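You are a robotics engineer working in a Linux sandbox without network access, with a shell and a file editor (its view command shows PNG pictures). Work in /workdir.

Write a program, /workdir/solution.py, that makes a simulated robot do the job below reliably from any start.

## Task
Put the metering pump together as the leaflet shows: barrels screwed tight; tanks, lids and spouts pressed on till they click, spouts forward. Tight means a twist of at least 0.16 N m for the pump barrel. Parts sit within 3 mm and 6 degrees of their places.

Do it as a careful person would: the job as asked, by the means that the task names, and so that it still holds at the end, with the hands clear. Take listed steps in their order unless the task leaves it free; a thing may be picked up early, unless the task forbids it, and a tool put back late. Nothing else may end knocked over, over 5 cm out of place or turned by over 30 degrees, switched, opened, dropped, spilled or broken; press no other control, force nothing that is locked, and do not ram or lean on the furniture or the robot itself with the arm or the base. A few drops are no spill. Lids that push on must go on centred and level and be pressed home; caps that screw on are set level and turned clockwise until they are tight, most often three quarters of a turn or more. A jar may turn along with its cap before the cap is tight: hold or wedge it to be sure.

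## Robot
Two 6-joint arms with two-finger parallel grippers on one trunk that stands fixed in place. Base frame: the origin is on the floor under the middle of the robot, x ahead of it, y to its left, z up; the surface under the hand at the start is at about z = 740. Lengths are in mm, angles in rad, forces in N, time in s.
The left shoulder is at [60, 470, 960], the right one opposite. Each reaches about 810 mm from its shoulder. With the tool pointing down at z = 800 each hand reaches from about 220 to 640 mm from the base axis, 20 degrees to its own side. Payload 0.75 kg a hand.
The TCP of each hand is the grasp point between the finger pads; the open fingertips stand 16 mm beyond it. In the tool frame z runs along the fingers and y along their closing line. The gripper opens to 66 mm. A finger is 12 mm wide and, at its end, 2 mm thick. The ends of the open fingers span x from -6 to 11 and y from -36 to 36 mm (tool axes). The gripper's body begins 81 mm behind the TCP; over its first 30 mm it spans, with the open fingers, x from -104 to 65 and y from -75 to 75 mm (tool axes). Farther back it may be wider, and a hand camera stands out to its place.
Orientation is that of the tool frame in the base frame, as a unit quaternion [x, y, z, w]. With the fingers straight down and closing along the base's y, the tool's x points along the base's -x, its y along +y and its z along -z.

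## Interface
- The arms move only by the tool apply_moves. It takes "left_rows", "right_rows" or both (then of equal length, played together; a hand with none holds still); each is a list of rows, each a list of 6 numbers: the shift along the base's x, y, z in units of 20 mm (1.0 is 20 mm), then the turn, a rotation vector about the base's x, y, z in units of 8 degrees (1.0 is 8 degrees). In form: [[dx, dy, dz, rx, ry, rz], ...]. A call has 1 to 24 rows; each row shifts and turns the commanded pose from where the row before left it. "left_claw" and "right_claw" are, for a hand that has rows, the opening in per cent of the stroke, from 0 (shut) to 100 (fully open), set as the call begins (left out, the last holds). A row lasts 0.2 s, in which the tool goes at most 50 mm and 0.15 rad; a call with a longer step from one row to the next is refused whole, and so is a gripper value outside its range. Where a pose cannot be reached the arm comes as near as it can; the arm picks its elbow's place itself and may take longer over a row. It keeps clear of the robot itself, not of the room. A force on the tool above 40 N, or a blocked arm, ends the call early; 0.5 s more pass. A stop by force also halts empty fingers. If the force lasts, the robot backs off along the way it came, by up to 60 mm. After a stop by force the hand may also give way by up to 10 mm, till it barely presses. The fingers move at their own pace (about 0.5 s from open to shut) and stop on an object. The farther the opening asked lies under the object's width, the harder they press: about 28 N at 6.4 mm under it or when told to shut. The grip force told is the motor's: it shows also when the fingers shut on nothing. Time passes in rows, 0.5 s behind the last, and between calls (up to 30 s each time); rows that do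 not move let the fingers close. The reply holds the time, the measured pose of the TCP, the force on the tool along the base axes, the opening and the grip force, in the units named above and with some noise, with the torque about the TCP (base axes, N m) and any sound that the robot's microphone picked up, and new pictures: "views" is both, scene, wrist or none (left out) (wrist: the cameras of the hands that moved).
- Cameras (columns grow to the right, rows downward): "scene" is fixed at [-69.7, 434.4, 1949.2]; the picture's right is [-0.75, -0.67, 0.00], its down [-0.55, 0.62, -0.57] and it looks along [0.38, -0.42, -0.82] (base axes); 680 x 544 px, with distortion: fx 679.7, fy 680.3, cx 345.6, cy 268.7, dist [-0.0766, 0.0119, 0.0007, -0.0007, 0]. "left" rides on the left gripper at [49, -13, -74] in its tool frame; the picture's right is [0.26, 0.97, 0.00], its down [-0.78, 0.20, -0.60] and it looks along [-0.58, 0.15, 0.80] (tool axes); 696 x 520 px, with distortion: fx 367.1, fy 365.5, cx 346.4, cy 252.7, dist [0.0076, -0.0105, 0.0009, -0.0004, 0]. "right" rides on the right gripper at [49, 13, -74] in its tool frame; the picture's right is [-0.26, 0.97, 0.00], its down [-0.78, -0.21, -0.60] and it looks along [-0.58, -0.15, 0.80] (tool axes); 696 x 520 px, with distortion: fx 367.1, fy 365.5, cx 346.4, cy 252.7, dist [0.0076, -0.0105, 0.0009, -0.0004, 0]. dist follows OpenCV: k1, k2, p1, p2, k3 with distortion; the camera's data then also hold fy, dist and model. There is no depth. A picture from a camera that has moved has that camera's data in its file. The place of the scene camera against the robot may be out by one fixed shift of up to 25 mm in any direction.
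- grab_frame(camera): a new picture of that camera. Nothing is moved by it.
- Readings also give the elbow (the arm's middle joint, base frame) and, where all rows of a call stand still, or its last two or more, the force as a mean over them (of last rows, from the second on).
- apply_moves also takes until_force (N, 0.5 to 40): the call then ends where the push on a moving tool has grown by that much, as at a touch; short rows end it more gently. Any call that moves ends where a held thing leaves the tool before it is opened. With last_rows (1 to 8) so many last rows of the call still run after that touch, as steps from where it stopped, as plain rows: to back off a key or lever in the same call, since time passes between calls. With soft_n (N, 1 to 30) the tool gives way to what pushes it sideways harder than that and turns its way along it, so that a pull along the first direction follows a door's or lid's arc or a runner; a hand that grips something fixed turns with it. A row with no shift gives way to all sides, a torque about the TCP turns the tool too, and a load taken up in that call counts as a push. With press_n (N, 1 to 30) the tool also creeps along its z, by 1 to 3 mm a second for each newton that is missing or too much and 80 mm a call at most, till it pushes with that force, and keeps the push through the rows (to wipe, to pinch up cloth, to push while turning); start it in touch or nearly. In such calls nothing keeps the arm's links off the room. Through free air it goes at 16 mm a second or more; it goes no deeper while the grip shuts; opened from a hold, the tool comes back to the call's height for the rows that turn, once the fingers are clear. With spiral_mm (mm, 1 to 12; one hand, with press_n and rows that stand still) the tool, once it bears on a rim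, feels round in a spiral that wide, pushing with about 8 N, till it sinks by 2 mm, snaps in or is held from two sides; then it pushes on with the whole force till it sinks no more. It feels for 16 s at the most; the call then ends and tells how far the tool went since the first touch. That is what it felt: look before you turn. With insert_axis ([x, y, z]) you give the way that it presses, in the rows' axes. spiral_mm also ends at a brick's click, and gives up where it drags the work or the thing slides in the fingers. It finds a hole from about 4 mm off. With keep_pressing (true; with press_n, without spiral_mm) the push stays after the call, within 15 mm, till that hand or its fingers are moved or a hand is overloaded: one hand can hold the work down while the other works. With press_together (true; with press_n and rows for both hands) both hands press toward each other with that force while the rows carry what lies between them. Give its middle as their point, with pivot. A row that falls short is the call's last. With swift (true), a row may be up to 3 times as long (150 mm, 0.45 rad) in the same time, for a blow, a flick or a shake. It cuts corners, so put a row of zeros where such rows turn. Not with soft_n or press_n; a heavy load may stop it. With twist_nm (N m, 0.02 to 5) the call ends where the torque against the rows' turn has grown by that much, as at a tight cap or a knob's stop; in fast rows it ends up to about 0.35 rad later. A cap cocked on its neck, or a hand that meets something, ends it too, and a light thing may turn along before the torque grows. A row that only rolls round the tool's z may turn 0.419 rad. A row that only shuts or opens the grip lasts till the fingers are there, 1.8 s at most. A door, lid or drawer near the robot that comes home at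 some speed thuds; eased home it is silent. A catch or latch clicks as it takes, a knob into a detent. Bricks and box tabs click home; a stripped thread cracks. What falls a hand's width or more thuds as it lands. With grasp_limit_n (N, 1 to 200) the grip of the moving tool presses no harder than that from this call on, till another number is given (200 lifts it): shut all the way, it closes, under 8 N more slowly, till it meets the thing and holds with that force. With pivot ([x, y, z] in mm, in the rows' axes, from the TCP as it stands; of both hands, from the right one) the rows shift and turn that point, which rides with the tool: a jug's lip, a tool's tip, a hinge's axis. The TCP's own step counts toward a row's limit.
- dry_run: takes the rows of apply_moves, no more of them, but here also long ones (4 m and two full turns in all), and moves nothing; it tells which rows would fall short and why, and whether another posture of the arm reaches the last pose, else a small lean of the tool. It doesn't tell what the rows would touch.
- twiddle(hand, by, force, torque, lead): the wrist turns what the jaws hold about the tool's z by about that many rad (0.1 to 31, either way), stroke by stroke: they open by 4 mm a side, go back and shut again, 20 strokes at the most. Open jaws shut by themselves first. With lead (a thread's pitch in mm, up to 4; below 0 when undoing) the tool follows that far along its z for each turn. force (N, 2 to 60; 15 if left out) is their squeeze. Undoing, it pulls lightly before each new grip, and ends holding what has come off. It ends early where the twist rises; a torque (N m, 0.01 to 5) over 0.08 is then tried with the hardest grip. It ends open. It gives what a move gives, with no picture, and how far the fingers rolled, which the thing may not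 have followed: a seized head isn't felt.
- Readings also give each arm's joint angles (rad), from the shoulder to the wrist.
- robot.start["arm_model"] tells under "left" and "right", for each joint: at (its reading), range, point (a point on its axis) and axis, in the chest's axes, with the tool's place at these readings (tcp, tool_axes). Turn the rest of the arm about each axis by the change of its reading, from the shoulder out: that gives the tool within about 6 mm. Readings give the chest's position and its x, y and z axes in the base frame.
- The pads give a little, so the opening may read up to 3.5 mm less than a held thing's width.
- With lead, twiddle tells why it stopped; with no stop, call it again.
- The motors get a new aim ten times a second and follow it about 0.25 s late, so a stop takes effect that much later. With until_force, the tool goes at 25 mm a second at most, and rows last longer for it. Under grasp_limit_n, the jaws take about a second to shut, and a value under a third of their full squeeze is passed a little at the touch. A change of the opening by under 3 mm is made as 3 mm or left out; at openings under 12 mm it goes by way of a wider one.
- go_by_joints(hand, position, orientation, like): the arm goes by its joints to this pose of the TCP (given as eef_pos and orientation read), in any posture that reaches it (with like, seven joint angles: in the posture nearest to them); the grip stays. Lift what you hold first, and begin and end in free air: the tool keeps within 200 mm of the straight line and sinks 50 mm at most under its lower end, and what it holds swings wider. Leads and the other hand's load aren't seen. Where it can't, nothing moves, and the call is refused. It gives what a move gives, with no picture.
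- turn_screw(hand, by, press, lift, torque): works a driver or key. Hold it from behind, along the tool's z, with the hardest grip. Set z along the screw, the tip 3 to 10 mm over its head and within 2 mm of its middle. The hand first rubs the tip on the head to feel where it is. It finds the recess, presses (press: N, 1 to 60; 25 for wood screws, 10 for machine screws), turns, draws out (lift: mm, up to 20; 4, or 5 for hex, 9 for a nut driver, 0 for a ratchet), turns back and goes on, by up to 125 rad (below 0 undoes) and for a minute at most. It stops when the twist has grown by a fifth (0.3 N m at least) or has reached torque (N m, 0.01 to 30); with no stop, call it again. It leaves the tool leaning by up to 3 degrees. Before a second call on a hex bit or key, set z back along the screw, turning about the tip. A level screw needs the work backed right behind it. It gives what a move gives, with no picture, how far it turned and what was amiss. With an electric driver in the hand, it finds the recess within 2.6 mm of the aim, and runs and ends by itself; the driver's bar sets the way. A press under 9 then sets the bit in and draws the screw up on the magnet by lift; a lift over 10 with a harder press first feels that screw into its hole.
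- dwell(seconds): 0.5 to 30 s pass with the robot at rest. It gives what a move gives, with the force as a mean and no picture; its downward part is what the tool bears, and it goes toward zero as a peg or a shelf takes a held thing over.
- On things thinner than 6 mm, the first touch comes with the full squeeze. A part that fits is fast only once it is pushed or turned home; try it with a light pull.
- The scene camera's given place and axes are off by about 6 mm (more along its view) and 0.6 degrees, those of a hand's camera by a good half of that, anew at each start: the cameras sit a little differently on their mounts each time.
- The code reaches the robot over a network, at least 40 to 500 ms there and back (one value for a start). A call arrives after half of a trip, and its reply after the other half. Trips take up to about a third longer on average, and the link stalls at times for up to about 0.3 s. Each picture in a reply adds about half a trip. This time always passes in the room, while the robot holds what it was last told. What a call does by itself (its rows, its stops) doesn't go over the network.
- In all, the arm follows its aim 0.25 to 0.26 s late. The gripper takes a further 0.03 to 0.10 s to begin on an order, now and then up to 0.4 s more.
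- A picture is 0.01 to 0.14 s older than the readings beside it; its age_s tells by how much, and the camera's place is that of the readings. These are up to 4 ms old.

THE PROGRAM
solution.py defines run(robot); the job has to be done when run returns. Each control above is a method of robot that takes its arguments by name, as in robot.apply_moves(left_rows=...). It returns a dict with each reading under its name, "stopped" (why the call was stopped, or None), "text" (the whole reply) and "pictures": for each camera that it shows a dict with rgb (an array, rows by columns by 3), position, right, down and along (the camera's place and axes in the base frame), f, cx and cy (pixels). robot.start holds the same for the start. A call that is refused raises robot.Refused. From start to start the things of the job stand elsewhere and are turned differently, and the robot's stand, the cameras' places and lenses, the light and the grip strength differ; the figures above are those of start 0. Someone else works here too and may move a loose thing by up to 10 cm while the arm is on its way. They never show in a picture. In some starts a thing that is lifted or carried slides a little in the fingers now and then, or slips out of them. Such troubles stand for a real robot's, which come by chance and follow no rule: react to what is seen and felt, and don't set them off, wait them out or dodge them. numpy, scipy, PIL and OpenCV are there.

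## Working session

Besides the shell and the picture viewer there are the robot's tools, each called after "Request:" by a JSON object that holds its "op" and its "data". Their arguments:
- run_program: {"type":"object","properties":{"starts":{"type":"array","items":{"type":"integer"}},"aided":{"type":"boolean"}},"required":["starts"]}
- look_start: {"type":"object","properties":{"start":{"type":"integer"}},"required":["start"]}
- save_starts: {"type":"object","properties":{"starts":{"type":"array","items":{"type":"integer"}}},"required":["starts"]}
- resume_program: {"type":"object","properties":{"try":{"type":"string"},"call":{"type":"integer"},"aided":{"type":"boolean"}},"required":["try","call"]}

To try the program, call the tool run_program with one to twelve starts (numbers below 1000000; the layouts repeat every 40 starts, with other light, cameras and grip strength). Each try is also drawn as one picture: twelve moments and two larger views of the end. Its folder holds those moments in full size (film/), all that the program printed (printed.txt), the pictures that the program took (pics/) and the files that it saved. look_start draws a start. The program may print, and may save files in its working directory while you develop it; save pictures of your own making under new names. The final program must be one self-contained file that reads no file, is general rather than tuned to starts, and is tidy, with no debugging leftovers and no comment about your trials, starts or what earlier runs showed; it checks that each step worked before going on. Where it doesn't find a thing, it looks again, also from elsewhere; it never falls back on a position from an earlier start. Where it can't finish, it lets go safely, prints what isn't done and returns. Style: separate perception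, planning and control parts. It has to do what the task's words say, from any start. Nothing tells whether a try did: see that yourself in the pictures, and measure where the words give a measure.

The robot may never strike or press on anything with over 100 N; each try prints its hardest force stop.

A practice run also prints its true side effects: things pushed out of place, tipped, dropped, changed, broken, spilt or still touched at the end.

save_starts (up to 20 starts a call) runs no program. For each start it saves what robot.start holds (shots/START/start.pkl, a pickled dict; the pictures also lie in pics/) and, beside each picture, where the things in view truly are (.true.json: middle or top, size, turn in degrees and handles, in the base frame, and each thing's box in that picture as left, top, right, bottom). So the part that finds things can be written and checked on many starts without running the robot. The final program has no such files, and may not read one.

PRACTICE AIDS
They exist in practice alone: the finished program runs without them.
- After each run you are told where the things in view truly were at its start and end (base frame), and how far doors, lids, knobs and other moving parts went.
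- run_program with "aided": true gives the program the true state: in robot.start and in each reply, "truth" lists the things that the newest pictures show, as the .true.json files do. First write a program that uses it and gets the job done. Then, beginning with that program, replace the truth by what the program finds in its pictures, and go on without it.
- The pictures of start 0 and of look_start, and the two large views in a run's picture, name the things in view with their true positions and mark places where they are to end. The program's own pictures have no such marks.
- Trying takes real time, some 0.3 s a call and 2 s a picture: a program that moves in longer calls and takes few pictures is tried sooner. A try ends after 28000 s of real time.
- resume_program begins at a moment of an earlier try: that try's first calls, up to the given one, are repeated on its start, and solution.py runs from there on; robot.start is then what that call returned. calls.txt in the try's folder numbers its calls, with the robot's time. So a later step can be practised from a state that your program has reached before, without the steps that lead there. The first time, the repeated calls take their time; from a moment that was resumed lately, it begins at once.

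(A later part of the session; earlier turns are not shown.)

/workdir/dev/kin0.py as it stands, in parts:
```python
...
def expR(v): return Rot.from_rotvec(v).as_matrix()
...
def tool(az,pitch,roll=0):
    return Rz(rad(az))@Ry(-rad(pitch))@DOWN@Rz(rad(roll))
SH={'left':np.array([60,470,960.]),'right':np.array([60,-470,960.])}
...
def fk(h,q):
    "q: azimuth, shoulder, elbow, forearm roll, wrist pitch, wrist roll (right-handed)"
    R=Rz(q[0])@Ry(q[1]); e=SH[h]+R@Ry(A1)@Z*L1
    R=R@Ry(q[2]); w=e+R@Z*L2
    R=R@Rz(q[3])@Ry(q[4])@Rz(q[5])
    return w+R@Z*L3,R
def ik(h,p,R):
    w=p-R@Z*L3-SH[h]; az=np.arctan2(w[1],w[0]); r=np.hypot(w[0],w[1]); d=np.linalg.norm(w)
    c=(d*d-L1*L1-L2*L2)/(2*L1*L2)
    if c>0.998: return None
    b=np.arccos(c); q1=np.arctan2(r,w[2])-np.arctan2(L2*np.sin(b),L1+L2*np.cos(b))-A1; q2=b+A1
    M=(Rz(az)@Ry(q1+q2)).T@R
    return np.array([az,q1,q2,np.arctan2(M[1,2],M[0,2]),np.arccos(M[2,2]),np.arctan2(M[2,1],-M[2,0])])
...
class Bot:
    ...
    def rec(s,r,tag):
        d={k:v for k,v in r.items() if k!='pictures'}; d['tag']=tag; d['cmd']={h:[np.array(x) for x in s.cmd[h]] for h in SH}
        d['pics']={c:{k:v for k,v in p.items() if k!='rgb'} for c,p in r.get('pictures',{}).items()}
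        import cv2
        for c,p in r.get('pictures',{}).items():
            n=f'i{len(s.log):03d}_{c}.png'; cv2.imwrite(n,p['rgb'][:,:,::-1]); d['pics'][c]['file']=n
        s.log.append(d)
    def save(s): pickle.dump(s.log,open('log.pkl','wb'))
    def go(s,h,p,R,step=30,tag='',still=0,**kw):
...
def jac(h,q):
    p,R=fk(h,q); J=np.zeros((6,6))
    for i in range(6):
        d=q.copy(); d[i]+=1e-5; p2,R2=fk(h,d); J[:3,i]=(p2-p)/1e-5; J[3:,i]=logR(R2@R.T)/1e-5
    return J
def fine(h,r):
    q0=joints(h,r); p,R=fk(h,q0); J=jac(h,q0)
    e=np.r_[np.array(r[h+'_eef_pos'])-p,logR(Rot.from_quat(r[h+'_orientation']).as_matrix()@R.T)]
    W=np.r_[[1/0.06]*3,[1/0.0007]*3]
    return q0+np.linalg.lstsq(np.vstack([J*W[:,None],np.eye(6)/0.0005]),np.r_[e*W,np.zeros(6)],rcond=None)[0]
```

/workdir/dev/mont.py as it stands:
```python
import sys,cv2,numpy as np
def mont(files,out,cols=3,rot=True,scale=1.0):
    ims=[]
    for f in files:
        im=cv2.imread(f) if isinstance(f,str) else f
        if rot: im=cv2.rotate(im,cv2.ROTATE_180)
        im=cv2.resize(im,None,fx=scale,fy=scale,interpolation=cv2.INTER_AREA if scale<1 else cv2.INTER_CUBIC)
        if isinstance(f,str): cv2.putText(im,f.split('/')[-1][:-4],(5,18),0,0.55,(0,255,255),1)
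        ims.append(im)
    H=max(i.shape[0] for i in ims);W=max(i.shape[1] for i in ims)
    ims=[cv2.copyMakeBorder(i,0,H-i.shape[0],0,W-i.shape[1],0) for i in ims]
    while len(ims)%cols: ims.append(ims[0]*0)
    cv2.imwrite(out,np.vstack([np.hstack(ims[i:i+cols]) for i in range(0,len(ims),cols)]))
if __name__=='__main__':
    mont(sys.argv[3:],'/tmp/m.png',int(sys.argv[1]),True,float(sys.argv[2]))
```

Request:
{"op": "run_program", "data": {"starts": [5], "aided": true}}

```text
start 5: the program ran to its end; ended at 187 s after 127 calls; force stops 1, the hardest at 40 N; side effects: none; picture: runs/008_start5/film.png
truly, at the start (base frame, mm): strainer middle [395.0, -67.0, 767.0], turned -76.0 degrees; piston middle [320.0, -50.0, 795.0], turned 90.0 degrees; strainer middle [457.0, -234.0, 767.0], turned -53.0 degrees; piston middle [320.0, -110.0, 795.0], turned 90.0 degrees; yoke middle [452.0, 451.0, 770.0], turned -19.0 degrees; resin tank middle [559.0, 363.0, 797.0], turned -156.0 degrees; tank lid middle [563.0, 480.0, 759.0], turned -4.0 degrees; pump barrel middle [416.0, 327.0, 779.0], turned 138.0 degrees; spout middle [346.0, 531.0, 785.0], turned -113.0 degrees; hardener tank middle [399.0, -179.0, 797.0], turned -55.0 degrees; tank lid middle [542.0, -205.0, 759.0], turned -85.0 degrees; pump barrel middle [382.0, -105.0, 779.0], turned -4.0 degrees; spout middle [341.0, 380.0, 785.0], turned -40.0 degrees; pump base middle [385.0, 150.0, 770.0], turned -90.0 degrees; green carrying board middle [420.0, 150.0, 751.0], turned -90.0 degrees; pump leaflet middle [714.0, 63.0, 873.0], turned -88.0 degrees
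truly, at the end (base frame, mm): strainer middle [395.0, -67.0, 767.0], turned -76.0 degrees; piston middle [320.0, -50.0, 795.0], turned 90.0 degrees; strainer middle [457.0, -234.0, 767.0], turned -53.0 degrees; piston middle [320.0, -110.0, 795.0], turned 90.0 degrees; yoke middle [452.0, 451.0, 770.0], turned -19.0 degrees; resin tank middle [559.0, 363.0, 797.0], turned -156.0 degrees; tank lid middle [563.0, 480.0, 759.0], turned -4.0 degrees; pump barrel middle [416.0, 327.0, 779.0], turned 138.0 degrees; spout middle [346.0, 531.0, 785.0], turned -113.0 degrees; hardener tank middle [399.0, -179.0, 797.0], turned -55.0 degrees; tank lid middle [542.0, -205.0, 759.0], turned -85.0 degrees; pump barrel middle [382.0, -105.0, 779.0], turned -4.0 degrees; spout middle [341.0, 380.0, 785.0], turned -40.0 degrees; pump base middle [385.0, 150.0, 770.0], turned -90.0 degrees; green carrying board middle [420.0, 150.0, 751.0], turned -90.0 degrees; pump leaflet middle [714.0, 63.0, 873.0], turned -88.0 degrees
GO  right [ 280. -400. 1050.] 14 t 3.4 err [3.1 3.2 8.7] [0.8  0.23 0.11] F [6.9, 2.4, 2.4] None []
GO  left [ 385.  150. 1010.] 7 t 5.7 err [-1.7  3.5 -1.4] [-0.07  0.56  0.41] F [-4.5, 5.9, -1.5] None []
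GO  left [400. 150. 880.] 5 t 7.3 err [-1.1 -0.4  5.3] [-0.71 -0.33  0.12] F [1.9, -2.1, 2.8] None []
GO  left [400. 150. 825.] 2 t 121.7 err [1.3 0.4 5.2] [-0.53 -0.16  0.13] F [1.6, -1.9, 3.7] None []
GO pn left [400. 150. 802.] 2 t 167.4 err [ 6.  -4.2 22.4] [-1.74 -1.96 -0.21] F [2.2, -1.4, 3.6] None []
```

```bash
cd /workdir; cat > dev/an4.py <<'EOF'
from util import *
from kin0 import fine,fk,ik,jac,SH
log=pickle.load(open('/workdir/runs/008_start5/log.pkl','rb')); h='left'
np.set_printoptions(precision=1)
prev=None
for i,r in enumerate(log):
    q=fine(h,r); c=ik(h,*r['cmd'][h]); J=jac(h,q); J[:3]/=1000
    F=np.array(r.get(h+'_mean force',r[h+'_wrist_force']))
    if r['tag']=='creep' or (r['tag']=='stair' and i%2==0): print(r['tag'][:2],r['t'],(c-q)*1000,(q-prev)*1000,F,r[h+'_wrist_torque'])
    elif r['tag'] in('press','until','pn') and (i%2==0 or r['tag']!='press'): print(r['tag'][:2],r['t'],np.array(r[h+'_eef_pos']),r['cmd'][h][0][2].round(1),(c-q)*1000,F,r[h+'_wrist_torque'],r['stopped'] or '')
    if r['tag']!='stair' or i%2==0: prev=q
EOF
cd dev; python3 an4.py
```

```text
cr 8.6 [ -4.  -22.9  -1.7  22.3  11.7 -18.4] [ 73.6 -31.9  65.7  57.2  60.9  83.5] [ 8.3 -5.9 -3.1] [-0.2, -0.12, -0.01]
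cr 9.8 [ -4.  -21.2  -3.2  13.3   2.9 -13.2] [ 0.  -1.7  1.5  9.1  8.8 -5.2] [ 7.4 -5.5 -3.1] [-0.15, -0.12, -0.03]
cr 10.9 [ -3.9 -20.9  -3.7  13.3   2.6 -13.2] [-0.1 -0.3  0.5 -0.   0.2 -0. ] [ 6.8 -4.9 -3.1] [-0.17, -0.07, -0.01]
cr 12.6 [ -3.8 -19.8  -5.   13.3   2.8 -13.1] [-0.1 -1.   1.3 -0.  -0.1 -0. ] [ 6.5 -4.8 -2.9] [-0.13, -0.11, -0.02]
cr 15.2 [ -3.3 -18.8  -5.8  13.5   2.3 -13. ] [-0.5 -1.   0.8 -0.2  0.4 -0.1] [ 5.8 -4.3 -3.1] [-0.11, -0.09, 0.01]
cr 19.9 [ -3.2 -16.7  -7.4  13.6   2.6 -13.6] [-0.1 -2.   1.6 -0.1 -0.2  0.5] [ 4.8 -3.7 -3. ] [-0.1, -0.05, -0.01]
cr 28.5 [ -3.1 -13.3  -9.1  13.5   1.7 -13.6] [-0.1 -3.4  1.7  0.1  0.9 -0. ] [ 3.7 -2.8 -2.7] [-0.08, -0.06, -0.03]
cr 45.2 [ -2.7  -8.8  -9.3  11.6   1.5 -13. ] [-0.4 -4.5  0.2  1.9  0.2 -0.5] [ 2.6 -1.9 -2.1] [-0.02, -0.01, 0.0]
cr 46.4 [ -7.   11.6 -17.1  10.   -6.2 -18.8] [-65.7  49.7 -62.2 -68.5 -62.3 -64.2] [-6.1  7.   0.9] [0.18, 0.12, -0.01]
cr 47.6 [ -6.4  11.  -16.   13.6   1.6 -19. ] [-0.6  0.5 -1.1 -3.5 -7.8  0.2] [-5.2  5.1  1.1] [0.2, 0.1, -0.02]
cr 48.7 [ -6.4  10.5 -14.8  13.6   1.2 -19. ] [-0.   0.5 -1.2 -0.   0.4  0. ] [-4.5  4.6  1.3] [0.17, 0.11, -0.05]
cr 50.3 [ -5.1  10.7 -14.2  13.9   1.8 -19.2] [-1.3 -0.2 -0.5 -0.3 -0.6  0.2] [-4.2  3.9  1.2] [0.13, 0.1, -0.06]
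cr 53.0 [ -5.    9.9 -12.6  13.9   1.6 -19.2] [-0.2  0.9 -1.7 -0.1  0.2 -0. ] [-3.4  3.6  1.3] [0.12, 0.07, -0.04]
cr 57.6 [ -4.8   9.5 -11.5  13.4   2.1 -19.1] [-0.1  0.4 -1.   0.5 -0.5 -0.1] [-2.6  2.8  1.3] [0.09, 0.04, -0.04]
cr 66.2 [ -4.2   7.4  -9.9  13.7   2.9 -18.9] [-0.7  2.1 -1.6 -0.2 -0.8 -0.2] [-2.   2.   1.3] [0.07, 0.03, -0.01]
cr 82.9 [ -3.8   5.5  -9.7  14.9   4.7 -19. ] [-0.4  1.9 -0.2 -1.3 -1.8  0.1] [-1.1  1.2  1.1] [0.0, 0.0, -0.01]
st 84.6 [ -2.5   0.5  -7.1  16.7   6.  -17.1] [ 0.1 -0.   0.3 -0.3  0.  -0.5] [ 2.2 -2.2  0.4] [0.0, -0.04, -0.04]
st 86.3 [ -3.   -4.8  -4.9  17.8   7.2 -17. ] [1.9 0.3 0.8 0.3 0.2 1.3] [ 2.6 -3.5  0. ] [-0.05, -0.1, -0.03]
st 88.0 [ -5.3  -9.8  -2.   22.4   6.6 -20.2] [ 3.7 -0.   0.2 -3.2  2.   4.6] [ 3.8 -3.4 -0.6] [-0.06, -0.08, -0.05]
st 89.6 [ -3.6 -13.8  -2.2  12.    8.4 -14.6] [-0.3 -0.9  3.2 11.8 -0.3 -4.2] [ 5.7 -4.8 -0.3] [-0.02, 0.05, 0.02]
st 91.3 [ -2.6 -18.2  -4.2  13.3   9.2 -13.3] [ 0.4 -0.6  5.   0.   0.6  0.1] [ 6.6 -6.2 -1.7] [-0.13, -0.08, 0.0]
st 93.0 [ -2.6 -22.4  -3.9  15.1  10.2 -11.6] [ 1.5 -0.8  2.7 -0.4  0.4 -0.3] [ 6.8 -6.5 -2.4] [-0.1, -0.09, 0.05]
st 94.7 [ -2.3 -24.6  -2.6  16.3   9.4 -10.6] [ 1.1 -2.8  1.7  0.3  2.2  0.4] [ 7.3 -7.7 -3.7] [-0.13, -0.18, -0.01]
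st 96.4 [ -4.8 -25.9  -1.1  19.4   7.1 -14.2] [ 3.9 -3.8  1.4 -1.7  3.7  5.1] [ 8.6 -7.4 -2.2] [-0.07, -0.11, -0.03]
st 98.3 [ -5.3 -23.8  -3.   20.3   8.2 -23.6] [ 1.9 -7.1  5.   0.5  0.3 10.8] [ 8.5 -7.  -2.3] [-0.06, 0.0, 0.02]
st 100.0 [ -4.  -25.   -1.8  20.3   8.4 -20.6] [ 0.1 -3.8  1.8  1.4  1.3 -1.6] [ 7.1 -6.4 -3. ] [-0.15, -0.15, -0.03]
st 101.7 [ -4.1 -23.2  -3.6  20.1   7.7 -18.5] [ 1.5 -6.8  4.8  1.6  2.1 -0.6] [ 8.7 -6.2 -2.3] [-0.09, -0.02, 0.04]
st 103.4 [ -5.3 -17.5  -7.5  16.9   6.3 -20.2] [-0.2 -0.8  0.9  1.9  0.   0.3] [ 6.7 -5.5 -2.3] [-0.05, -0.01, 0.0]
st 105.1 [ -5.  -11.7 -10.9  13.2   4.5 -16.5] [-1.7 -0.8  0.4  2.2  0.3 -5.2] [ 3.2 -2.5 -0.2] [0.1, 0.16, -0.01]
st 106.8 [ -5.2  -7.  -14.1  11.5   5.5 -16.2] [-1.3  0.3  0.2  0.3 -2.3 -1.7] [ 0.4  0.6 -0.9] [0.11, 0.18, 0.03]
st 108.5 [ -5.1  -1.9 -16.1   9.3   6.9 -16.3] [-1.4 -0.1 -1.   0.8 -2.8 -1.3] [-1.1  2.1  0.4] [0.07, 0.13, 0.04]
st 110.2 [ -6.3   3.4 -18.5  17.9  10.  -21.2] [ -0.2  -0.3  -0.6 -10.   -4.5   3.5] [-3.4  1.8  1.2] [0.16, 0.13, -0.03]
st 112.2 [ -7.3   8.1 -20.3  16.5   9.7 -22.5] [-0.5  0.3 -1.2  0.  -1.1 -0.1] [-3.6  4.3  0.6] [0.18, 0.12, -0.01]
st 113.9 [ -8.4  12.2 -21.2  15.8   8.5 -23.3] [-0.3  0.8 -2.  -0.7 -0.2 -0.6] [-6.2  6.  -0.3] [0.06, 0.0, -0.04]
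st 115.6 [ -7.6  11.  -18.5  13.5   7.7 -23.1] [-2.2  6.2 -5.7  0.9 -0.6 -1.6] [-7.1  6.6  0.3] [-0.02, -0.04, 0.0]
st 117.3 [ -7.   12.8 -20.2  12.    5.8 -12.2] [ -2.    3.3  -1.3   0.2   0.5 -12.3] [-6.4  6.4  1.3] [0.02, 0.05, 0.02]
st 119.0 [ -4.3  12.6 -20.1   8.3   4.6  -8.3] [-4.1  5.2 -3.1  2.2 -0.1 -5.3] [-5.7  6.2  0.5] [0.08, 0.12, -0.01]
st 120.6 [ -5.3  11.6 -17.9   7.9   2.4  -9.9] [-0.4  6.  -5.2 -1.   0.8  0.1] [-6.2  6.2  1.3] [0.13, 0.08, -0.02]
pr 122.5 [401.  150.5 825.2] 821.0 [ -4.9  11.3  -4.3  13.5   2.9 -12.7] [ 2.3 -2.7  3.6] [0.15, 0.13, 0.01] 
pr 124.2 [401.  150.4 817.9] 813.0 [ -4.7  13.3  -4.8  13.9   2.3 -15. ] [ 2.9 -1.7  3.8] [0.12, 0.16, 0.03] 
pr 125.9 [400.4 150.3 810.3] 805.0 [ -3.5  14.9  -6.   13.1   1.5 -12.8] [ 1.5 -2.3  3.7] [0.15, 0.13, -0.01] 
pr 127.6 [400.2 150.8 801.4] 797.0 [ -4.   13.5  -6.8  14.    1.3 -13.8] [0.8 0.5 3.3] [0.11, 0.16, 0.0] 
pr 129.3 [401.4 149.8 798. ] 789.0 [ -4.   23.3  -7.1  13.5   1.1 -13.2] [-0.8  2.  11.2] [0.23, 0.28, 0.03] 
pr 131.0 [403.4 147.8 798.1] 781.0 [ -3.9  40.7  -6.5  14.4  -1.6 -16.6] [-7.   6.1 21.7] [0.32, 0.32, 0.02] 
pr 132.7 [405.8 145.7 798. ] 773.0 [ -4.   57.1  -6.9  13.8   0.4 -14.8] [-6.4  7.4 28.5] [0.35, 0.43, 0.04] 
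pr 134.4 [407.9 143.8 798.1] 765.0 [ -4.1  74.9  -7.8  14.5  -0.7 -16.6] [-10.2  12.2  34.4] [0.38, 0.41, 0.02] 
pr 136.2 [409.3 144.1 798.6] 765.0 [ -6.2  75.   -6.9  11.9   1.5 -17.3] [ 1.7 -1.4 -0.5] [-0.1, -0.19, -0.07] 
pr 138.0 [406.4 146.7 798.4] 773.0 [ -6.1  58.   -5.2  12.7  -5.4 -15. ] [ 1.9 -2.8 -5.1] [-0.08, -0.14, -0.08] 
pr 139.7 [405.2 147.2 805.9] 781.0 [ -5.5  57.8  -5.9  14.4  -7.8 -16.3] [ 0.3 -0.2 -5.9] [-0.13, -0.16, -0.03] 
pr 141.4 [404.6 147.8 811.8] 789.0 [ -5.4  52.7  -4.3  13.4  -9.5 -13.4] [-0.9  2.2 -6.2] [-0.13, -0.15, -0.01] 
pr 143.1 [404.7 147.5 820.5] 797.0 [ -5.   53.4  -2.4  11.9 -10.8 -12.2] [-2.  2. -6.] [-0.12, -0.12, -0.01] 
pr 144.8 [404.9 147.2 828. ] 805.0 [ -5.   50.3   0.9  11.8 -11.1 -11. ] [-1.5  0.4 -5.9] [-0.11, -0.17, -0.05] 
pr 146.4 [404.9 147.4 836.1] 813.0 [ -5.   49.4   2.8  10.6 -12.3  -9. ] [-0.9  1.4 -6.7] [-0.1, -0.15, 0.02] 
pr 148.2 [404.8 147.2 843.9] 821.0 [ -4.3  47.7   5.4   9.2 -14.6  -7.4] [-0.6  1.5 -5.5] [-0.09, -0.11, -0.03] 
un 154.5 [411.8 140.6 822.2] 777.0 [ -4.7  93.5   6.8  14.  -14.4 -16.1] [ 3.  -1.5  3.5] [0.13, 0.15, 0.05] 
un 156.1 [411.3 140.9 821.6] 777.0 [ -4.4  93.    5.6  14.3 -14.5 -16. ] [ 2.1 -1.2  4. ] [0.14, 0.17, 0.03] 
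un 157.0 [410.4 141.6 821. ] 781.0 [ -4.1  83.1   4.3  12.   -8.1 -14.8] [ 0.6 -0.4  0.2] [-0.15, -0.13, -0.01] 
un 157.8 [409.2 142.7 820.4] 785.0 [ -4.1  73.5   4.4  12.3  -8.2 -13.4] [ 1.1 -1.5 -1.3] [-0.1, -0.17, -0.02] 
un 158.7 [407.8 144.5 819.2] 789.0 [ -4.6  63.5   3.5  11.3  -9.7 -13.2] [ 1.7 -0.5 -3.1] [-0.15, -0.15, -0.04] 
un 159.5 [406.3 145.3 818.9] 793.0 [ -4.   54.6   3.1  12.2  -9.7 -11.3] [ 1.1 -1.1 -5.2] [-0.14, -0.17, 0.0] 
un 160.4 [405.3 146.4 821.1] 797.0 [ -4.1  52.    1.9  11.6 -11.8 -12.2] [-0.1 -0.8 -6.5] [-0.1, -0.15, -0.04] 
un 161.2 [405.1 146.7 824.4] 801.0 [ -4.3  50.5   1.7  12.  -11.2 -11.1] [-0.6  0.5 -5.5] [-0.11, -0.13, 0.01] 
un 162.1 [404.9 146.6 828.3] 805.0 [ -3.9  50.3   1.3  11.1  -9.4 -11.4] [-0.9  0.4 -5.8] [-0.1, -0.2, -0.04] 
un 162.9 [405.  146.7 831.6] 809.0 [ -4.   47.2   4.7  10.4 -13.2 -10. ] [-0.2  1.5 -5.9] [-0.12, -0.12, -0.03] 
un 163.8 [404.7 146.6 836.8] 813.0 [ -3.6  50.3   4.1  10.9 -13.9  -9.9] [-0.7  0.3 -5.5] [-0.12, -0.16, -0.03] 
un 164.6 [405.2 146.2 839.9] 817.0 [ -3.9  46.2   7.7  11.7 -14.2 -10.8] [-1.9  1.2 -6.2] [-0.1, -0.16, -0.01] 
un 165.5 [404.7 146.6 843.4] 821.0 [ -3.7  45.5   6.7  10.9 -13.5  -9.6] [-1.2  0.7 -5.8] [-0.12, -0.15, -0.02] 
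un 166.4 [406.  145.6 847.7] 825.0 [ -4.   42.2  13.4  10.8 -15.5 -10.3] [-1.   1.4 -5.3] [-0.12, -0.14, -0.01] 
pn 167.4 [406.  145.8 824.4] 802.0 [ -3.4  46.7   2.5   5.4  -3.3 -13.1] [ 2.2 -1.4  3.6] [0.1, 0.18, 0.01] 
pn 170.1 [409.2 143.  798.4] 802.0 [ -3.  -17.8  -8.5 -12.   95.9   1.6] [-1.1  1.9 12.2] [0.1, 0.15, 0.0] 
pn 171.7 [409.2 143.  798.4] 802.0 [ -2.8 -17.8  -8.5 -13.9  95.9   3.6] [-4.1  5.1 18.7] [0.16, 0.15, 0.03] 
pn 174.3 [412.1 140.2 798.2] 802.0 [ -2.9 -22.1 -10.3 -18.9 125.7   8.6] [-7.1  7.5 26.2] [0.34, 0.36, 0.05] 
pn 176.0 [412.2 140.2 798.1] 802.0 [ -3.  -22.5 -10.1 -18.9 125.8   8.5] [-8.4  9.1 31.8] [0.38, 0.39, -0.04] 
pn 176.8 [412.1 140.1 798.1] 806.0 [ -2.8 -31.7 -11.5 -19.8 136.5   9.2] [-9.3  8.8 27.2] [0.05, 0.04, -0.01] 
pn 177.7 [412.  140.1 798.3] 810.0 [ -2.7 -40.5 -12.7 -20.2 145.6  10.4] [-2.4  2.8 19.1] [-0.08, -0.1, -0.04] 
pn 178.8 [411.7 140.1 798.4] 814.0 [ -2.3 -49.5 -12.5 -19.6 150.9  11.2] [ 0.  -0.1 12. ] [-0.18, -0.28, -0.03] 
pn 179.6 [410.8 140.6 798.4] 818.0 [ -1.8 -57.8 -12.7 -18.8 152.   12.2] [ 1.9 -1.9  9.4] [-0.14, -0.23, -0.05] 
pn 180.5 [409.3 142.  798.3] 822.0 [ -1.9 -64.7 -14.4 -16.3 148.9   9.8] [ 3.1 -1.9  6.5] [-0.18, -0.23, -0.02] 
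pn 181.3 [408.1 143.5 798.5] 826.0 [ -2.1 -71.2 -15.8 -17.  145.8   9. ] [ 2.5 -2.1  6.9] [-0.18, -0.2, -0.03] 
pn 182.2 [406.5 144.8 798.2] 830.0 [ -1.7 -78.4 -18.4 -16.4 144.6   9.8] [ 2.3 -2.   3.7] [-0.15, -0.21, -0.03] 
pn 183.1 [405.  146.1 798.3] 834.0 [ -1.8 -84.7 -21.2 -13.6 143.7   7.8] [ 3.  -3.8 -0.2] [-0.21, -0.18, -0.04] 
pn 183.9 [403.7 147.4 798.4] 838.0 [ -1.6 -91.2 -23.4 -14.1 142.1   8.9] [ 3.3 -3.6 -2.4] [-0.16, -0.18, -0.02] 
pn 184.7 [402.1 149.  798.4] 842.0 [ -1.6 -97.4 -26.5 -13.9 139.5   7.8] [ 3.9 -4.  -4.7] [-0.16, -0.15, -0.04] 
pn 185.6 [401.2 149.8 800.5] 846.0 [ -1.5 -99.1 -30.2 -12.8 140.1   5.6] [ 3.3 -3.9 -4.8] [-0.11, -0.12, -0.05] 
pn 186.5 [400.6 150.2 803.8] 850.0 [ -1.1 -98.6 -33.2 -13.1 139.8   6.7] [ 2.7 -1.8 -5.9] [-0.12, -0.13, -0.04] 
```

```bash
cd /workdir; cat > dev/exp6.py <<'EOF'
import sys; sys.path.insert(0,'/workdir/dev')
from kin0 import *
def run(robot):
    b=Bot(robot); h='left'; t0=time.time()
    B=np.array([t['centre'] for t in robot.start['truth'] if t['name']=='pump base'][0]); B[2]=750
    def raw(rows,tag,**kw):
        b.r=robot.apply_moves(left_rows=rows,**kw)
        for r in rows: b.cmd[h]=[b.cmd[h][0]+np.array(r[:3])*20,expR(np.radians(r[3:])*8)@b.cmd[h][1]]
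        b.rec(b.r,tag)
    def sh(v,tag): raw([list(np.array(v)/20)+[0,0,0],[0]*6],tag)
    b.go('right',[280,-400,1050],tool(0,0))
    P=B+[15,0,0]; az=np.arctan2(P[1]-470,P[0]-60); u=np.array([np.cos(az),np.sin(az),0]); w=np.cross(Z,u)
    for pitch in (0,35):
        if ik(h,P+[0,0,20],tool(np.degrees(az),pitch)) is None: continue
        b.go(h,P+[0,0,200],tool(np.degrees(az),pitch),left_claw=0)
        b.go(h,P+[0,0,70],tool(np.degrees(az),pitch))
        for i in range(30):
            sh([0,0,-3],f'down{pitch}')
            if b.r['left_wrist_force'][2]>19: break
        for d,n in((-u,9),(u,14),(-u,7),(w,6),(-w,12)):
            for i in range(n): sh(d*2.5,f'side{pitch}')
        b.go(h,P+[0,0,100],tool(np.degrees(az),pitch))
    print('wall',t0,time.time()-t0,b.r['t'],len(b.log)); t0=time.time()
    for i in range(3): robot.grab_frame(camera='left')
    print('pic',(time.time()-t0)/3); t0=time.time()
    robot.dwell(seconds=20); print('dwell',time.time()-t0)
    b.save()
EOF
cp dev/exp6.py solution.py
```

```text
(no output)
```

Request:
{"op": "run_program", "data": {"starts": [5,13,24], "aided": true}}

```text
start 5: the program ran to its end; ended at 164 s after 133 calls; force stops 0; side effects: none; picture: runs/009_start5/film.png
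truly, at the start (base frame, mm): strainer middle [395.0, -67.0, 767.0], turned -76.0 degrees; piston middle [320.0, -50.0, 795.0], turned 90.0 degrees; strainer middle [457.0, -234.0, 767.0], turned -53.0 degrees; piston middle [320.0, -110.0, 795.0], turned 90.0 degrees; yoke middle [452.0, 451.0, 770.0], turned -19.0 degrees; resin tank middle [559.0, 363.0, 797.0], turned -156.0 degrees; tank lid middle [563.0, 480.0, 759.0], turned -4.0 degrees; pump barrel middle [416.0, 327.0, 779.0], turned 138.0 degrees; spout middle [346.0, 531.0, 785.0], turned -113.0 degrees; hardener tank middle [399.0, -179.0, 797.0], turned -55.0 degrees; tank lid middle [542.0, -205.0, 759.0], turned -85.0 degrees; pump barrel middle [382.0, -105.0, 779.0], turned -4.0 degrees; spout middle [341.0, 380.0, 785.0], turned -40.0 degrees; pump base middle [385.0, 150.0, 770.0], turned -90.0 degrees; green carrying board middle [420.0, 150.0, 751.0], turned -90.0 degrees; pump leaflet middle [714.0, 63.0, 873.0], turned -88.0 degrees
truly, at the end (base frame, mm): strainer middle [395.0, -67.0, 767.0], turned -76.0 degrees; piston middle [320.0, -50.0, 795.0], turned 90.0 degrees; strainer middle [457.0, -234.0, 767.0], turned -54.0 degrees; piston middle [320.0, -110.0, 795.0], turned 90.0 degrees; yoke middle [452.0, 451.0, 770.0], turned -19.0 degrees; resin tank middle [559.0, 363.0, 797.0], turned -156.0 degrees; tank lid middle [563.0, 480.0, 759.0], turned -4.0 degrees; hardener tank middle [399.0, -179.0, 797.0], turned -55.0 degrees; tank lid middle [542.0, -205.0, 759.0], turned -85.0 degrees; pump barrel middle [382.0, -105.0, 779.0], turned -4.0 degrees; spout middle [341.0, 380.0, 785.0], turned -40.0 degrees; pump base middle [385.0, 150.0, 770.0], turned -90.0 degrees;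 green carrying board middle [420.0, 150.0, 751.0], turned -90.0 degrees; pump leaflet middle [714.0, 63.0, 873.0], turned -88.0 degrees
GO  right [ 280. -400. 1050.] 14 t 3.4 err [3.1 3.2 8.7] [0.8  0.23 0.11] F [6.9, 2.4, 2.4] None []
GO  left [400. 150. 950.] 7 t 5.5 err [-1.1  4.8 -0.2] [-0.34  0.38  0.56] F [-8.3, 8.6, -2.9] None []
GO  left [400. 150. 820.] 5 t 7.1 err [1.  1.3 5.5] [-0.81 -0.17  0.45] F [2.8, -1.9, 2.4] None []
GO  left [400. 150. 850.] 3 t 71.5 err [ -6.8   5.5 -17.1] [1.23 1.86 0.19] F [-1.8, 0.6, -4.9] None []
GO  left [400. 150. 950.] 5 t 73.2 err [  0.6   0.3 -10.1] [ 0.92  1.24 -0.17] F [7.7, -7.5, -0.6] None []
GO  left [400. 150. 820.] 5 t 74.9 err [1.9 1.  6.4] [-0.59 -0.39 -0.32] F [2.2, -1.3, 2.9] None []
GO  left [400. 150. 850.] 3 t 142.2 err [ -6.9   4.2 -11.4] [ 1.23  1.74 -0.17] F [-2.4, 0.9, -7.1] None []
wall 1798094740.14544 128.5891613960266 142.2 129
pic 1.138885736465454
dwell 8.196862936019897

start 13: the program ran to its end; ended at 106 s after 71 calls; force stops 0; side effects: none; picture: runs/009_start13/film.png
truly, at the start (base frame, mm): strainer middle [401.0, -189.0, 767.0], turned -15.0 degrees; piston middle [370.0, -200.0, 795.0], turned 90.0 degrees; strainer middle [526.0, -208.0, 767.0], turned 12.0 degrees; piston middle [370.0, -260.0, 795.0], turned 90.0 degrees; yoke middle [470.0, 330.0, 770.0], turned -90.0 degrees; resin tank middle [626.0, 197.0, 797.0], turned -123.0 degrees; tank lid middle [577.0, 345.0, 759.0], turned 157.0 degrees; pump barrel middle [490.0, 195.0, 779.0], turned 117.0 degrees; spout middle [378.0, 324.0, 785.0], turned 116.0 degrees; hardener tank middle [632.0, -357.0, 797.0], turned 91.0 degrees; tank lid middle [579.0, -130.0, 759.0], turned -110.0 degrees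; pump barrel middle [688.0, -195.0, 755.0], turned -92.0 degrees; spout middle [369.0, 209.0, 785.0], turned 22.0 degrees; pump base middle [435.0, 0.0, 770.0], turned -90.0 degrees; green carrying board middle [470.0, 0.0, 751.0], turned -90.0 degrees
truly, at the end (base frame, mm): strainer middle [401.0, -189.0, 767.0], turned -15.0 degrees; piston middle [370.0, -200.0, 795.0], turned 90.0 degrees; strainer middle [526.0, -208.0, 767.0], turned 12.0 degrees; piston middle [370.0, -260.0, 795.0], turned 90.0 degrees; resin tank middle [626.0, 197.0, 797.0], turned -123.0 degrees; tank lid middle [577.0, 345.0, 759.0], turned 157.0 degrees; hardener tank middle [632.0, -357.0, 797.0], turned 91.0 degrees; tank lid middle [579.0, -130.0, 759.0], turned -110.0 degrees; pump barrel middle [688.0, -195.0, 755.0], turned -92.0 degrees; pump base middle [435.0, 0.0, 770.0], turned -90.0 degrees; green carrying board middle [470.0, 0.0, 751.0], turned -90.0 degrees; pump leaflet middle [801.0, 100.0, 873.0], turned -87.0 degrees
GO  right [ 280. -400. 1050.] 9 t 2.5 err [-0.4  1.4  4.1] [0.   0.34 0.11] F [5.5, 3.3, 3.2] None []
GO  left [450.   0. 950.] 9 t 5.1 err [-3.5  3.6  1.1] [-0.02  1.15 -0.42] F [-6.5, 6.9, 0.7] None []
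GO  left [450.   0. 820.] 5 t 6.9 err [-1.6  1.1  7.2] [-0.77  0.58 -0.53] F [2.3, -2.6, 3.9] None []
GO  left [450.   0. 850.] 3 t 84.2 err [ -8.2   6.4 -24.8] [ 1.24  2.4  -0.48] F [-2.0, 0.4, -5.4] None []
wall 1798094740.4266396 78.25222706794739 84.2 67
pic 0.9024655818939209
dwell 7.081066131591797

start 24: the program ran to its end; ended at 156 s after 135 calls; force stops 0; side effects: pump base is still touched; picture: runs/009_start24/film.png
truly, at the start (base frame, mm): strainer middle [408.0, -206.0, 767.0], turned 75.0 degrees; piston middle [320.0, -50.0, 795.0], turned 90.0 degrees; strainer middle [529.0, -128.0, 767.0], turned 7.0 degrees; piston middle [320.0, -110.0, 795.0], turned 90.0 degrees; yoke middle [531.0, 541.0, 770.0], turned 21.0 degrees; resin tank middle [306.0, 325.0, 797.0], turned -97.0 degrees; tank lid middle [571.0, 375.0, 759.0], turned 70.0 degrees; pump barrel middle [381.0, 331.0, 779.0], turned -10.0 degrees; spout middle [479.0, 378.0, 785.0], turned -74.0 degrees; hardener tank middle [552.0, -7.0, 797.0], turned -120.0 degrees; tank lid middle [468.0, -224.0, 759.0], turned -59.0 degrees; pump barrel middle [422.0, -82.0, 779.0], turned 126.0 degrees; spout middle [426.0, 454.0, 785.0], turned 79.0 degrees; pump base middle [385.0, 150.0, 770.0], turned -90.0 degrees; green carrying board middle [420.0, 150.0, 751.0], turned -90.0 degrees
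truly, at the end (base frame, mm): strainer middle [408.0, -206.0, 767.0], turned 74.0 degrees; strainer middle [529.0, -128.0, 767.0], turned 7.0 degrees; piston middle [320.0, -110.0, 795.0], turned 90.0 degrees; yoke middle [531.0, 541.0, 770.0], turned 21.0 degrees; resin tank middle [306.0, 325.0, 797.0], turned -97.0 degrees; tank lid middle [571.0, 375.0, 759.0], turned 70.0 degrees; pump barrel middle [381.0, 331.0, 779.0], turned -10.0 degrees; spout middle [478.0, 378.0, 785.0], turned -74.0 degrees; hardener tank middle [552.0, -7.0, 797.0], turned -120.0 degrees; tank lid middle [468.0, -224.0, 759.0], turned -59.0 degrees; pump barrel middle [422.0, -82.0, 779.0], turned 126.0 degrees; spout middle [425.0, 454.0, 785.0], turned 79.0 degrees; pump base middle [385.0, 150.0, 770.0], turned -90.0 degrees; green carrying board middle [420.0, 150.0, 751.0], turned -90.0 degrees; pump leaflet middle [754.0, 235.0, 873.0], turned -96.0 degrees
GO  right [ 280. -400. 1050.] 12 t 3.0 err [0.8 1.8 5.7] [ 0.69 -0.11 -0.11] F [6.4, 2.4, 3.5] None []
GO  left [400. 150. 950.] 7 t 5.0 err [-3.3  6.1  0.6] [-0.17  0.81  0.56] F [-8.1, 7.0, -2.3] None []
GO  left [400. 150. 820.] 5 t 6.6 err [1.5 1.3 4.5] [-0.75  0.3   0.34] F [1.1, -0.9, 3.4] None []
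GO  left [400. 150. 850.] 3 t 67.0 err [ -7.2   7.5 -19.1] [1.14 2.26 0.19] F [-0.7, -0.4, -5.3] None []
GO  left [400. 150. 950.] 5 t 68.6 err [ -1.    1.6 -12.3] [ 0.98  1.8  -0.5 ] F [6.8, -8.2, -0.8] None []
GO  left [400. 150. 820.] 5 t 70.3 err [0.9 0.7 5.7] [-0.75  0.19 -0.33] F [2.0, -0.8, 3.5] None []
GO  left [400. 150. 850.] 3 t 134.8 err [ -1.5  -4.3 -50.1] [-0.78 -1.1   0.61] F [9.1, -1.2, 5.0] None ["left hand out of reach, approached as far as the arm can: row 1 (row 1: the arm can't take that pose from this posture; short by 15.0 mm and 0.0 rad)"]
wall 1798094740.2442598 123.94449305534363 134.8 131
pic 0.9725863138834635
dwell 23.729395866394043
```

```bash
cd /workdir; cat > dev/an5.py <<'EOF'
from util import *
from kin0 import fine,fk,ik,jac,SH
np.set_printoptions(precision=1)
h='left'
for run in ('009_start5',):
  log=pickle.load(open(f'/workdir/runs/{run}/log.pkl','rb'))
  P=np.array([400,150,0]); az=np.arctan2(P[1]-470,P[0]-60); u=np.array([np.cos(az),np.sin(az),0]); M=np.array([u,np.cross(Z,u),Z])
  for i,r in enumerate(log):
    q=fine(h,r); c=ik(h,*r['cmd'][h]); p,R=fk(h,q)
    F=np.array(r.get(h+'_mean force',r[h+'_wrist_force']))
    if r['tag'][:4] in('down','side') and i%2==0: print(r['tag'],M@(p+R[:,2]*16-P),M@(r['cmd'][h][0]+r['cmd'][h][1][:,2]*16-P),(c-q)*1000,M@F,r['stopped'] or '')
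log=pickle.load(open(f'/workdir/runs/009_start24/log.pkl','rb'))
for r in log[-22:]:
    t=[l for l in r['text'].split('\n') if 'reach' in l or 'short' in l or 'sound' in l]
    print(r['left_eef_pos'],r['cmd'][h][0],r['left_wrist_force'],r['stopped'],t)
EOF
cd dev; python3 an5.py
```

```text
down0 [  0.4   1.5 802.6] [  0.   0. 798.] [-7.1 14.  -7.6  9.8  4.8 -6.8] [2.  0.6 4.3] 
down0 [ -0.4   1.4 796.1] [  0.   0. 792.] [-6.8 13.8 -9.4 10.2  4.2 -6.8] [0.1 0.2 3.6] 
down0 [  0.5   1.4 790.7] [  0.   0. 786.] [-6.8 14.4 -8.3 10.   5.8 -6.8] [ 3.7 -0.5  2.8] 
down0 [ -0.    1.2 784.3] [  0.   0. 780.] [ -6.5  14.5 -10.1  10.3   6.1  -6.8] [ 2.  -0.6  2.5] 
down0 [  0.5   1.3 779.2] [  0.   0. 774.] [-6.5 15.6 -8.4 10.1  4.4 -6.8] [1.3 0.7 8.9] 
down0 [  0.7   1.4 779.1] [  0.   0. 768.] [-6.8 28.3 -8.6 10.3 -5.6 -7. ] [-0.7  0.9 20. ] 
side0 [  0.6   1.4 779.2] [ -5.   0. 768.] [-6.7 22.6  3.  10.1  1.  -6.9] [ 7.4  0.2 16.4] 
side0 [ -0.    1.4 779.5] [-10.   0. 768.] [-6.5 21.   7.2 10.  14.7 -7.1] [16.5  0.1 11.2] 
side0 [ -4.8   1.2 779.5] [-15.   0. 768.] [-6.4 20.5  8.7 10.7 13.3 -8.6] [16.1  0.  11.3] 
side0 [ -9.5   1.3 779.6] [-20.   0. 768.] [-6.6 20.7  9.1 10.4 13.9 -8.6] [16.1  0.1 12.5] 
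side0 [-12.6   1.3 779.5] [-20.   0. 768.] [-6.6 28.5 -5.9 10.2 20.7 -9.9] [ 3.2 -0.3 11.1] 
side0 [-13.3   1.2 779.5] [-15.   0. 768.] [ -6.9  35.6 -19.4  11.7  13.4  -9.7] [-8.3 -0.4 11.8] 
side0 [-13.1   1.1 779.2] [-10.   0. 768.] [ -6.8  37.5 -24.6  11.8  -1.   -9.6] [-18.8  -0.2  18.3] 
side0 [-10.1   1.3 779.1] [ -5.   0. 768.] [ -7.3  38.4 -27.5  11.6  -6.1  -9.7] [-19.8   0.7  18.7] 
side0 [ -5.1   1.  779.2] [  0.   0. 768.] [ -6.6  38.6 -27.9  11.9  -5.8  -9.5] [-23.3  -0.4  19.9] 
side0 [ -0.2   1.2 779.1] [  5.  -0. 768.] [ -6.8  38.7 -29.2  11.4  -4.7 -10. ] [-14.7  -0.3   8.3] 
side0 [  5.7   1.2 779.1] [ 10.  -0. 768.] [ -6.8  36.8 -26.   11.3  -4.8 -10. ] [-20.6   0.9  18.7] 
side0 [  8.    1.2 779.2] [ 10.  -0. 768.] [ -6.8  31.3 -15.1  11.3  -9.3  -9.9] [-9.3  0.3 20.2] 
side0 [  8.    1.3 779.3] [  5.  -0. 768.] [ -6.9  26.   -4.   11.5  -1.4 -10.1] [ 4.4  1.3 17.7] 
side0 [  7.8   1.3 779.6] [  0.   0. 768.] [-6.9 23.8  1.3 11.9 13.2 -9.6] [14.7  1.  12.6] 
side0 [  4.4   1.  779.6] [ -5.   0. 768.] [-6.5 22.1  5.  12.  15.3 -9.5] [15.1 -0.  12.6] 
side0 [  3.9   1.1 779.6] [ -5.   5. 768.] [ 2.6 23.   3.4 16.2 15.1 -7.6] [13.7 -3.6 11.7] 
side0 [  3.8   1.5 779.6] [ -5.  10. 768.] [10.4 24.1  1.1 22.4 17.2 -6.3] [ 9.9 -3.7 12.3] 
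side0 [  3.2   2.6 779.6] [ -5.  15. 768.] [17.  24.7 -0.2 27.9 15.6 -4. ] [ 5.9 -7.  13.2] 
side0 [  3.    2.9 779.6] [ -5.  10. 768.] [  5.3  24.7  -0.1  28.1  15.  -13.2] [10.9 -4.4 13. ] 
side0 [  2.7   2.9 779.6] [ -5.   5. 768.] [ -3.   25.   -0.5  21.1  14.9 -14.9] [ 8.2 -1.5 11. ] 
side0 [  2.5   2.9 779.6] [ -5.   0. 768.] [-10.6  25.4  -1.2  12.1  15.2 -15.5] [10.4  0.2 11.5] 
side0 [  2.5   2.8 779.5] [ -5.  -5. 768.] [-18.6  25.7  -2.2   5.   16.6 -15.8] [10.9  4.1 12.3] 
side0 [  2.5   2.6 779.4] [ -5. -10. 768.] [-27.2  25.8  -2.8  -0.3  16.9 -19.5] [ 7.2  6.8 12.3] 
side0 [  0.9  -1.7 779.3] [ -5. -15. 768.] [-27.   26.4  -4.1  -5.1  10.9 -17. ] [ 1.9  7.7 13.7] 
down35 [ 10.2   2.  809.5] [  9.2   0.  803.9] [  -8.1   13.5   -3.9  164.3    2.6 -167.7] [2.  0.9 4.2] 
down35 [  9.9   1.9 802.9] [  9.2   0.  797.9] [  -7.5   12.7   -5.   225.3    3.4 -228.7] [2.5 1.3 5.1] 
down35 [  9.3   1.5 796.8] [  9.2   0.  791.9] [  -5.4   13.5   -7.   288.     4.1 -290. ] [2.  2.1 3. ] 
down35 [  7.8   1.4 789.7] [  9.2   0.  785.9] [  -3.7   13.5   -8.5  314.    -1.1 -318. ] [-1.1  1.   2.1] 
down35 [  7.6   1.  787.8] [  9.2   0.  779.9] [   -2.4    25.5    -8.2 -2829.2    11.5 -3453.2] [-0.8  1.9  4.2] 
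down35 [  9.6   0.6 785.3] [  9.2   0.  773.9] [    0.5    31.8    -6.5 -2888.6    45.8  2890.6] [-6.3  0.1 11.2] 
down35 [ 12.2  -0.2 785.7] [  9.2   0.  767.9] [    2.3    44.9    -6.5 -3005.2    79.5 -3277.2] [-10.7   0.7  17.2] 
side35 [ 14.4  -0.6 785.9] [  6.7  -0.  764.9] [    0.6    45.1     4.  -3172.4   107.7  3176.8] [-1.6 -0.2 16.2] 
side35 [ 14.4  -0.7 786.1] [  1.7   0.  764.9] [   -1.6    36.3    16.7 -3247.2   136.6  3247. ] [ 7.4 -1.  14.3] 
side35 [ 11.2  -0.5 786.3] [ -3.3   0.  764.9] [   -3.3    33.6    20.7 -3260.8   162.8  3260.4] [13.8 -0.9 10.7] 
side35 [  6.3  -0.6 786.6] [ -8.3   0.  764.9] [   -3.2    35.     20.1 -3247.4   184.9  3247.8] [13.1 -0.5 10.7] 
side35 [  1.7  -0.8 786.4] [-13.3   0.  764.9] [   -2.8    34.4    21.8 -3237.4   205.3  3235.8] [14.5 -0.4 12.2] 
side35 [  1.5  -0.6 786.2] [ -8.3   0.  764.9] [   -2.9    43.4     3.5 -3237.2   189.6  3234.9] [-1.5 -1.3 12.7] 
side35 [  1.8  -0.8 786.1] [ -3.3   0.  764.9] [   -2.2    52.1    -7.4 -3253.5   158.1  3249.8] [-12.9  -1.9  18.8] 
side35 [  5.7  -0.5 786.3] [  1.7   0.  764.9] [   -2.5    54.2    -8.9 -3275.6   131.3  3272.6] [-16.7  -1.4  20.2] 
side35 [ 10.1  -0.2 786.3] [  6.7  -0.  764.9] [   -3.3    54.6   -11.9 -3300.4   112.4  3295.8] [-16.5  -0.7  19.8] 
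side35 [ 15.7  -0.  786.2] [ 11.7  -0.  764.9] [   -3.4    52.5   -10.7 -3319.6    92.9 -2965.6] [-16.6   0.7  21. ] 
side35 [ 20.7   0.5 786.5] [ 16.7  -0.  764.9] [   -3.9    52.6   -10.5  2942.4    69.4 -2944.8] [-17.    0.2  20.9] 
side35 [ 25.7   0.9 786.9] [ 21.7  -0.  764.9] [   -4.2    53.3   -11.1  2884.     47.6 -2886.2] [-15.3   0.7  20.5] 
side35 [ 25.8   0.3 786.7] [ 16.7  -0.  764.9] [   -3.4    43.2     8.7  2869.8    62.2 -2872.4] [-2.4 -2.  17.2] 
side35 [ 25.5   0.5 786.9] [ 11.7  -0.  764.9] [   -6.3    34.7    19.  -3403.4    96.3 -2881.4] [13.  -1.1 11. ] 
side35 [ 20.9  -0.  786.5] [  6.7  -0.  764.9] [   -5.3    33.5    20.9 -3359.2   116.9  3358. ] [14.3 -0.8 10.5] 
side35 [ 18.1  -0.2 786.5] [  4.2   2.5 764.9] [    2.     34.4    18.6 -3274.1   131.4  3271.9] [13.8 -3.  10.2] 
side35 [ 17.7  -0.3 786.7] [  4.2   7.5 764.9] [   12.4    35.7    16.4 -3279.8   135.3  3280.3] [11.6 -7.1 10.7] 
side35 [ 17.1   0.9 786.6] [  4.2  12.5 764.9] [   19.8    36.6    14.1 -3293.    141.   3296.2] [ 8.3 -9.7 11.8] 
side35 [ 16.6   2.3 786.6] [  4.2  12.5 764.9] [   14.6    37.7    13.1 -3363.6   142.   3363.7] [ 8.  -8.  11.1] 
side35 [ 16.4   2.8 786.8] [  4.2   7.5 764.9] [    2.2    38.4    12.3 -3394.8   138.6  3395.3] [ 4.8 -3.5 11.7] 
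side35 [ 16.3   3.1 786.7] [  4.2   2.5 764.9] [   -8.7    38.4    12.1 -3392.7   134.6  3390.4] [ 4.3  0.4 10.1] 
side35 [ 16.2   3.3 786.6] [  4.2  -2.5 764.9] [  -19.7    38.5    11.1  2891.1   134.  -2897.9] [ 7.9  2.  10.7] 
side35 [ 15.4   3.1 786. ] [  4.2  -7.5 764.9] [  -27.5    38.5     9.7  2972.4   132.3 -2977.7] [ 5.1  6.5 12.4] 
side35 [ 15.    0.9 785.9] [  4.2 -12.5 764.9] [  -32.6    39.5     8.3  3014.    133.5 -3020.3] [ 4.   7.6 13.8] 
[408.9, 140.6, 799.9] [400. 150. 772.] [10.6, -9.6, 10.9] None []
[407.1, 142.2, 799.6] [398.2 151.7 772. ] [10.2, -10.2, 10.3] None []
[404.7, 144.3, 799.8] [396.4 153.4 772. ] [10.0, -10.0, 11.8] None []
[404.6, 144.5, 799.8] [398.1 155.2 772. ] [8.2, -9.0, 11.3] None []
[404.4, 144.5, 799.9] [399.8 157.1 772. ] [8.5, -11.6, 10.9] None []
[404.4, 144.7, 799.9] [401.5 158.9 772. ] [6.1, -10.9, 11.7] None []
[404.3, 144.8, 800.0] [403.2 160.7 772. ] [3.4, -12.2, 12.5] None []
[404.3, 145.5, 800.1] [404.9 162.5 772. ] [3.0, -13.1, 11.4] None []
[404.3, 145.9, 800.1] [406.6 164.3 772. ] [-0.6, -13.6, 13.1] None []
[404.4, 146.2, 800.3] [404.9 162.5 772. ] [0.5, -11.7, 11.2] None []
[404.5, 146.4, 800.3] [403.2 160.7 772. ] [1.4, -8.9, 11.4] None []
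[404.6, 146.5, 800.3] [401.5 158.9 772. ] [1.6, -8.3, 11.3] None []
[404.7, 146.7, 800.4] [399.8 157.1 772. ] [1.5, -5.4, 11.3] None []
[404.5, 146.9, 800.1] [398.1 155.2 772. ] [3.2, -5.1, 11.2] None []
[404.3, 146.9, 800.0] [396.4 153.4 772. ] [4.9, -4.6, 10.4] None []
[404.3, 147.0, 799.8] [394.6 151.6 772. ] [3.9, -1.9, 11.1] None []
[404.3, 147.1, 799.7] [392.9 149.8 772. ] [4.7, -0.5, 12.4] None []
[404.3, 147.2, 799.6] [391.2 148.  772. ] [6.0, 1.2, 12.0] None []
[404.3, 147.3, 799.6] [389.5 146.1 772. ] [7.0, 2.4, 12.0] None []
[404.0, 147.1, 799.6] [387.8 144.3 772. ] [9.9, 3.4, 14.9] None []
[402.5, 146.2, 799.5] [386.1 142.5 772. ] [8.3, 6.7, 15.0] None []
[398.5, 145.7, 799.9] [400. 150. 850.] [9.1, -1.2, 5.0] None ["left hand out of reach, approached as far as the arm can: row 1 (row 1: the arm can't take that pose from this posture; short by 15.0 mm and 0.0 rad)"]
```

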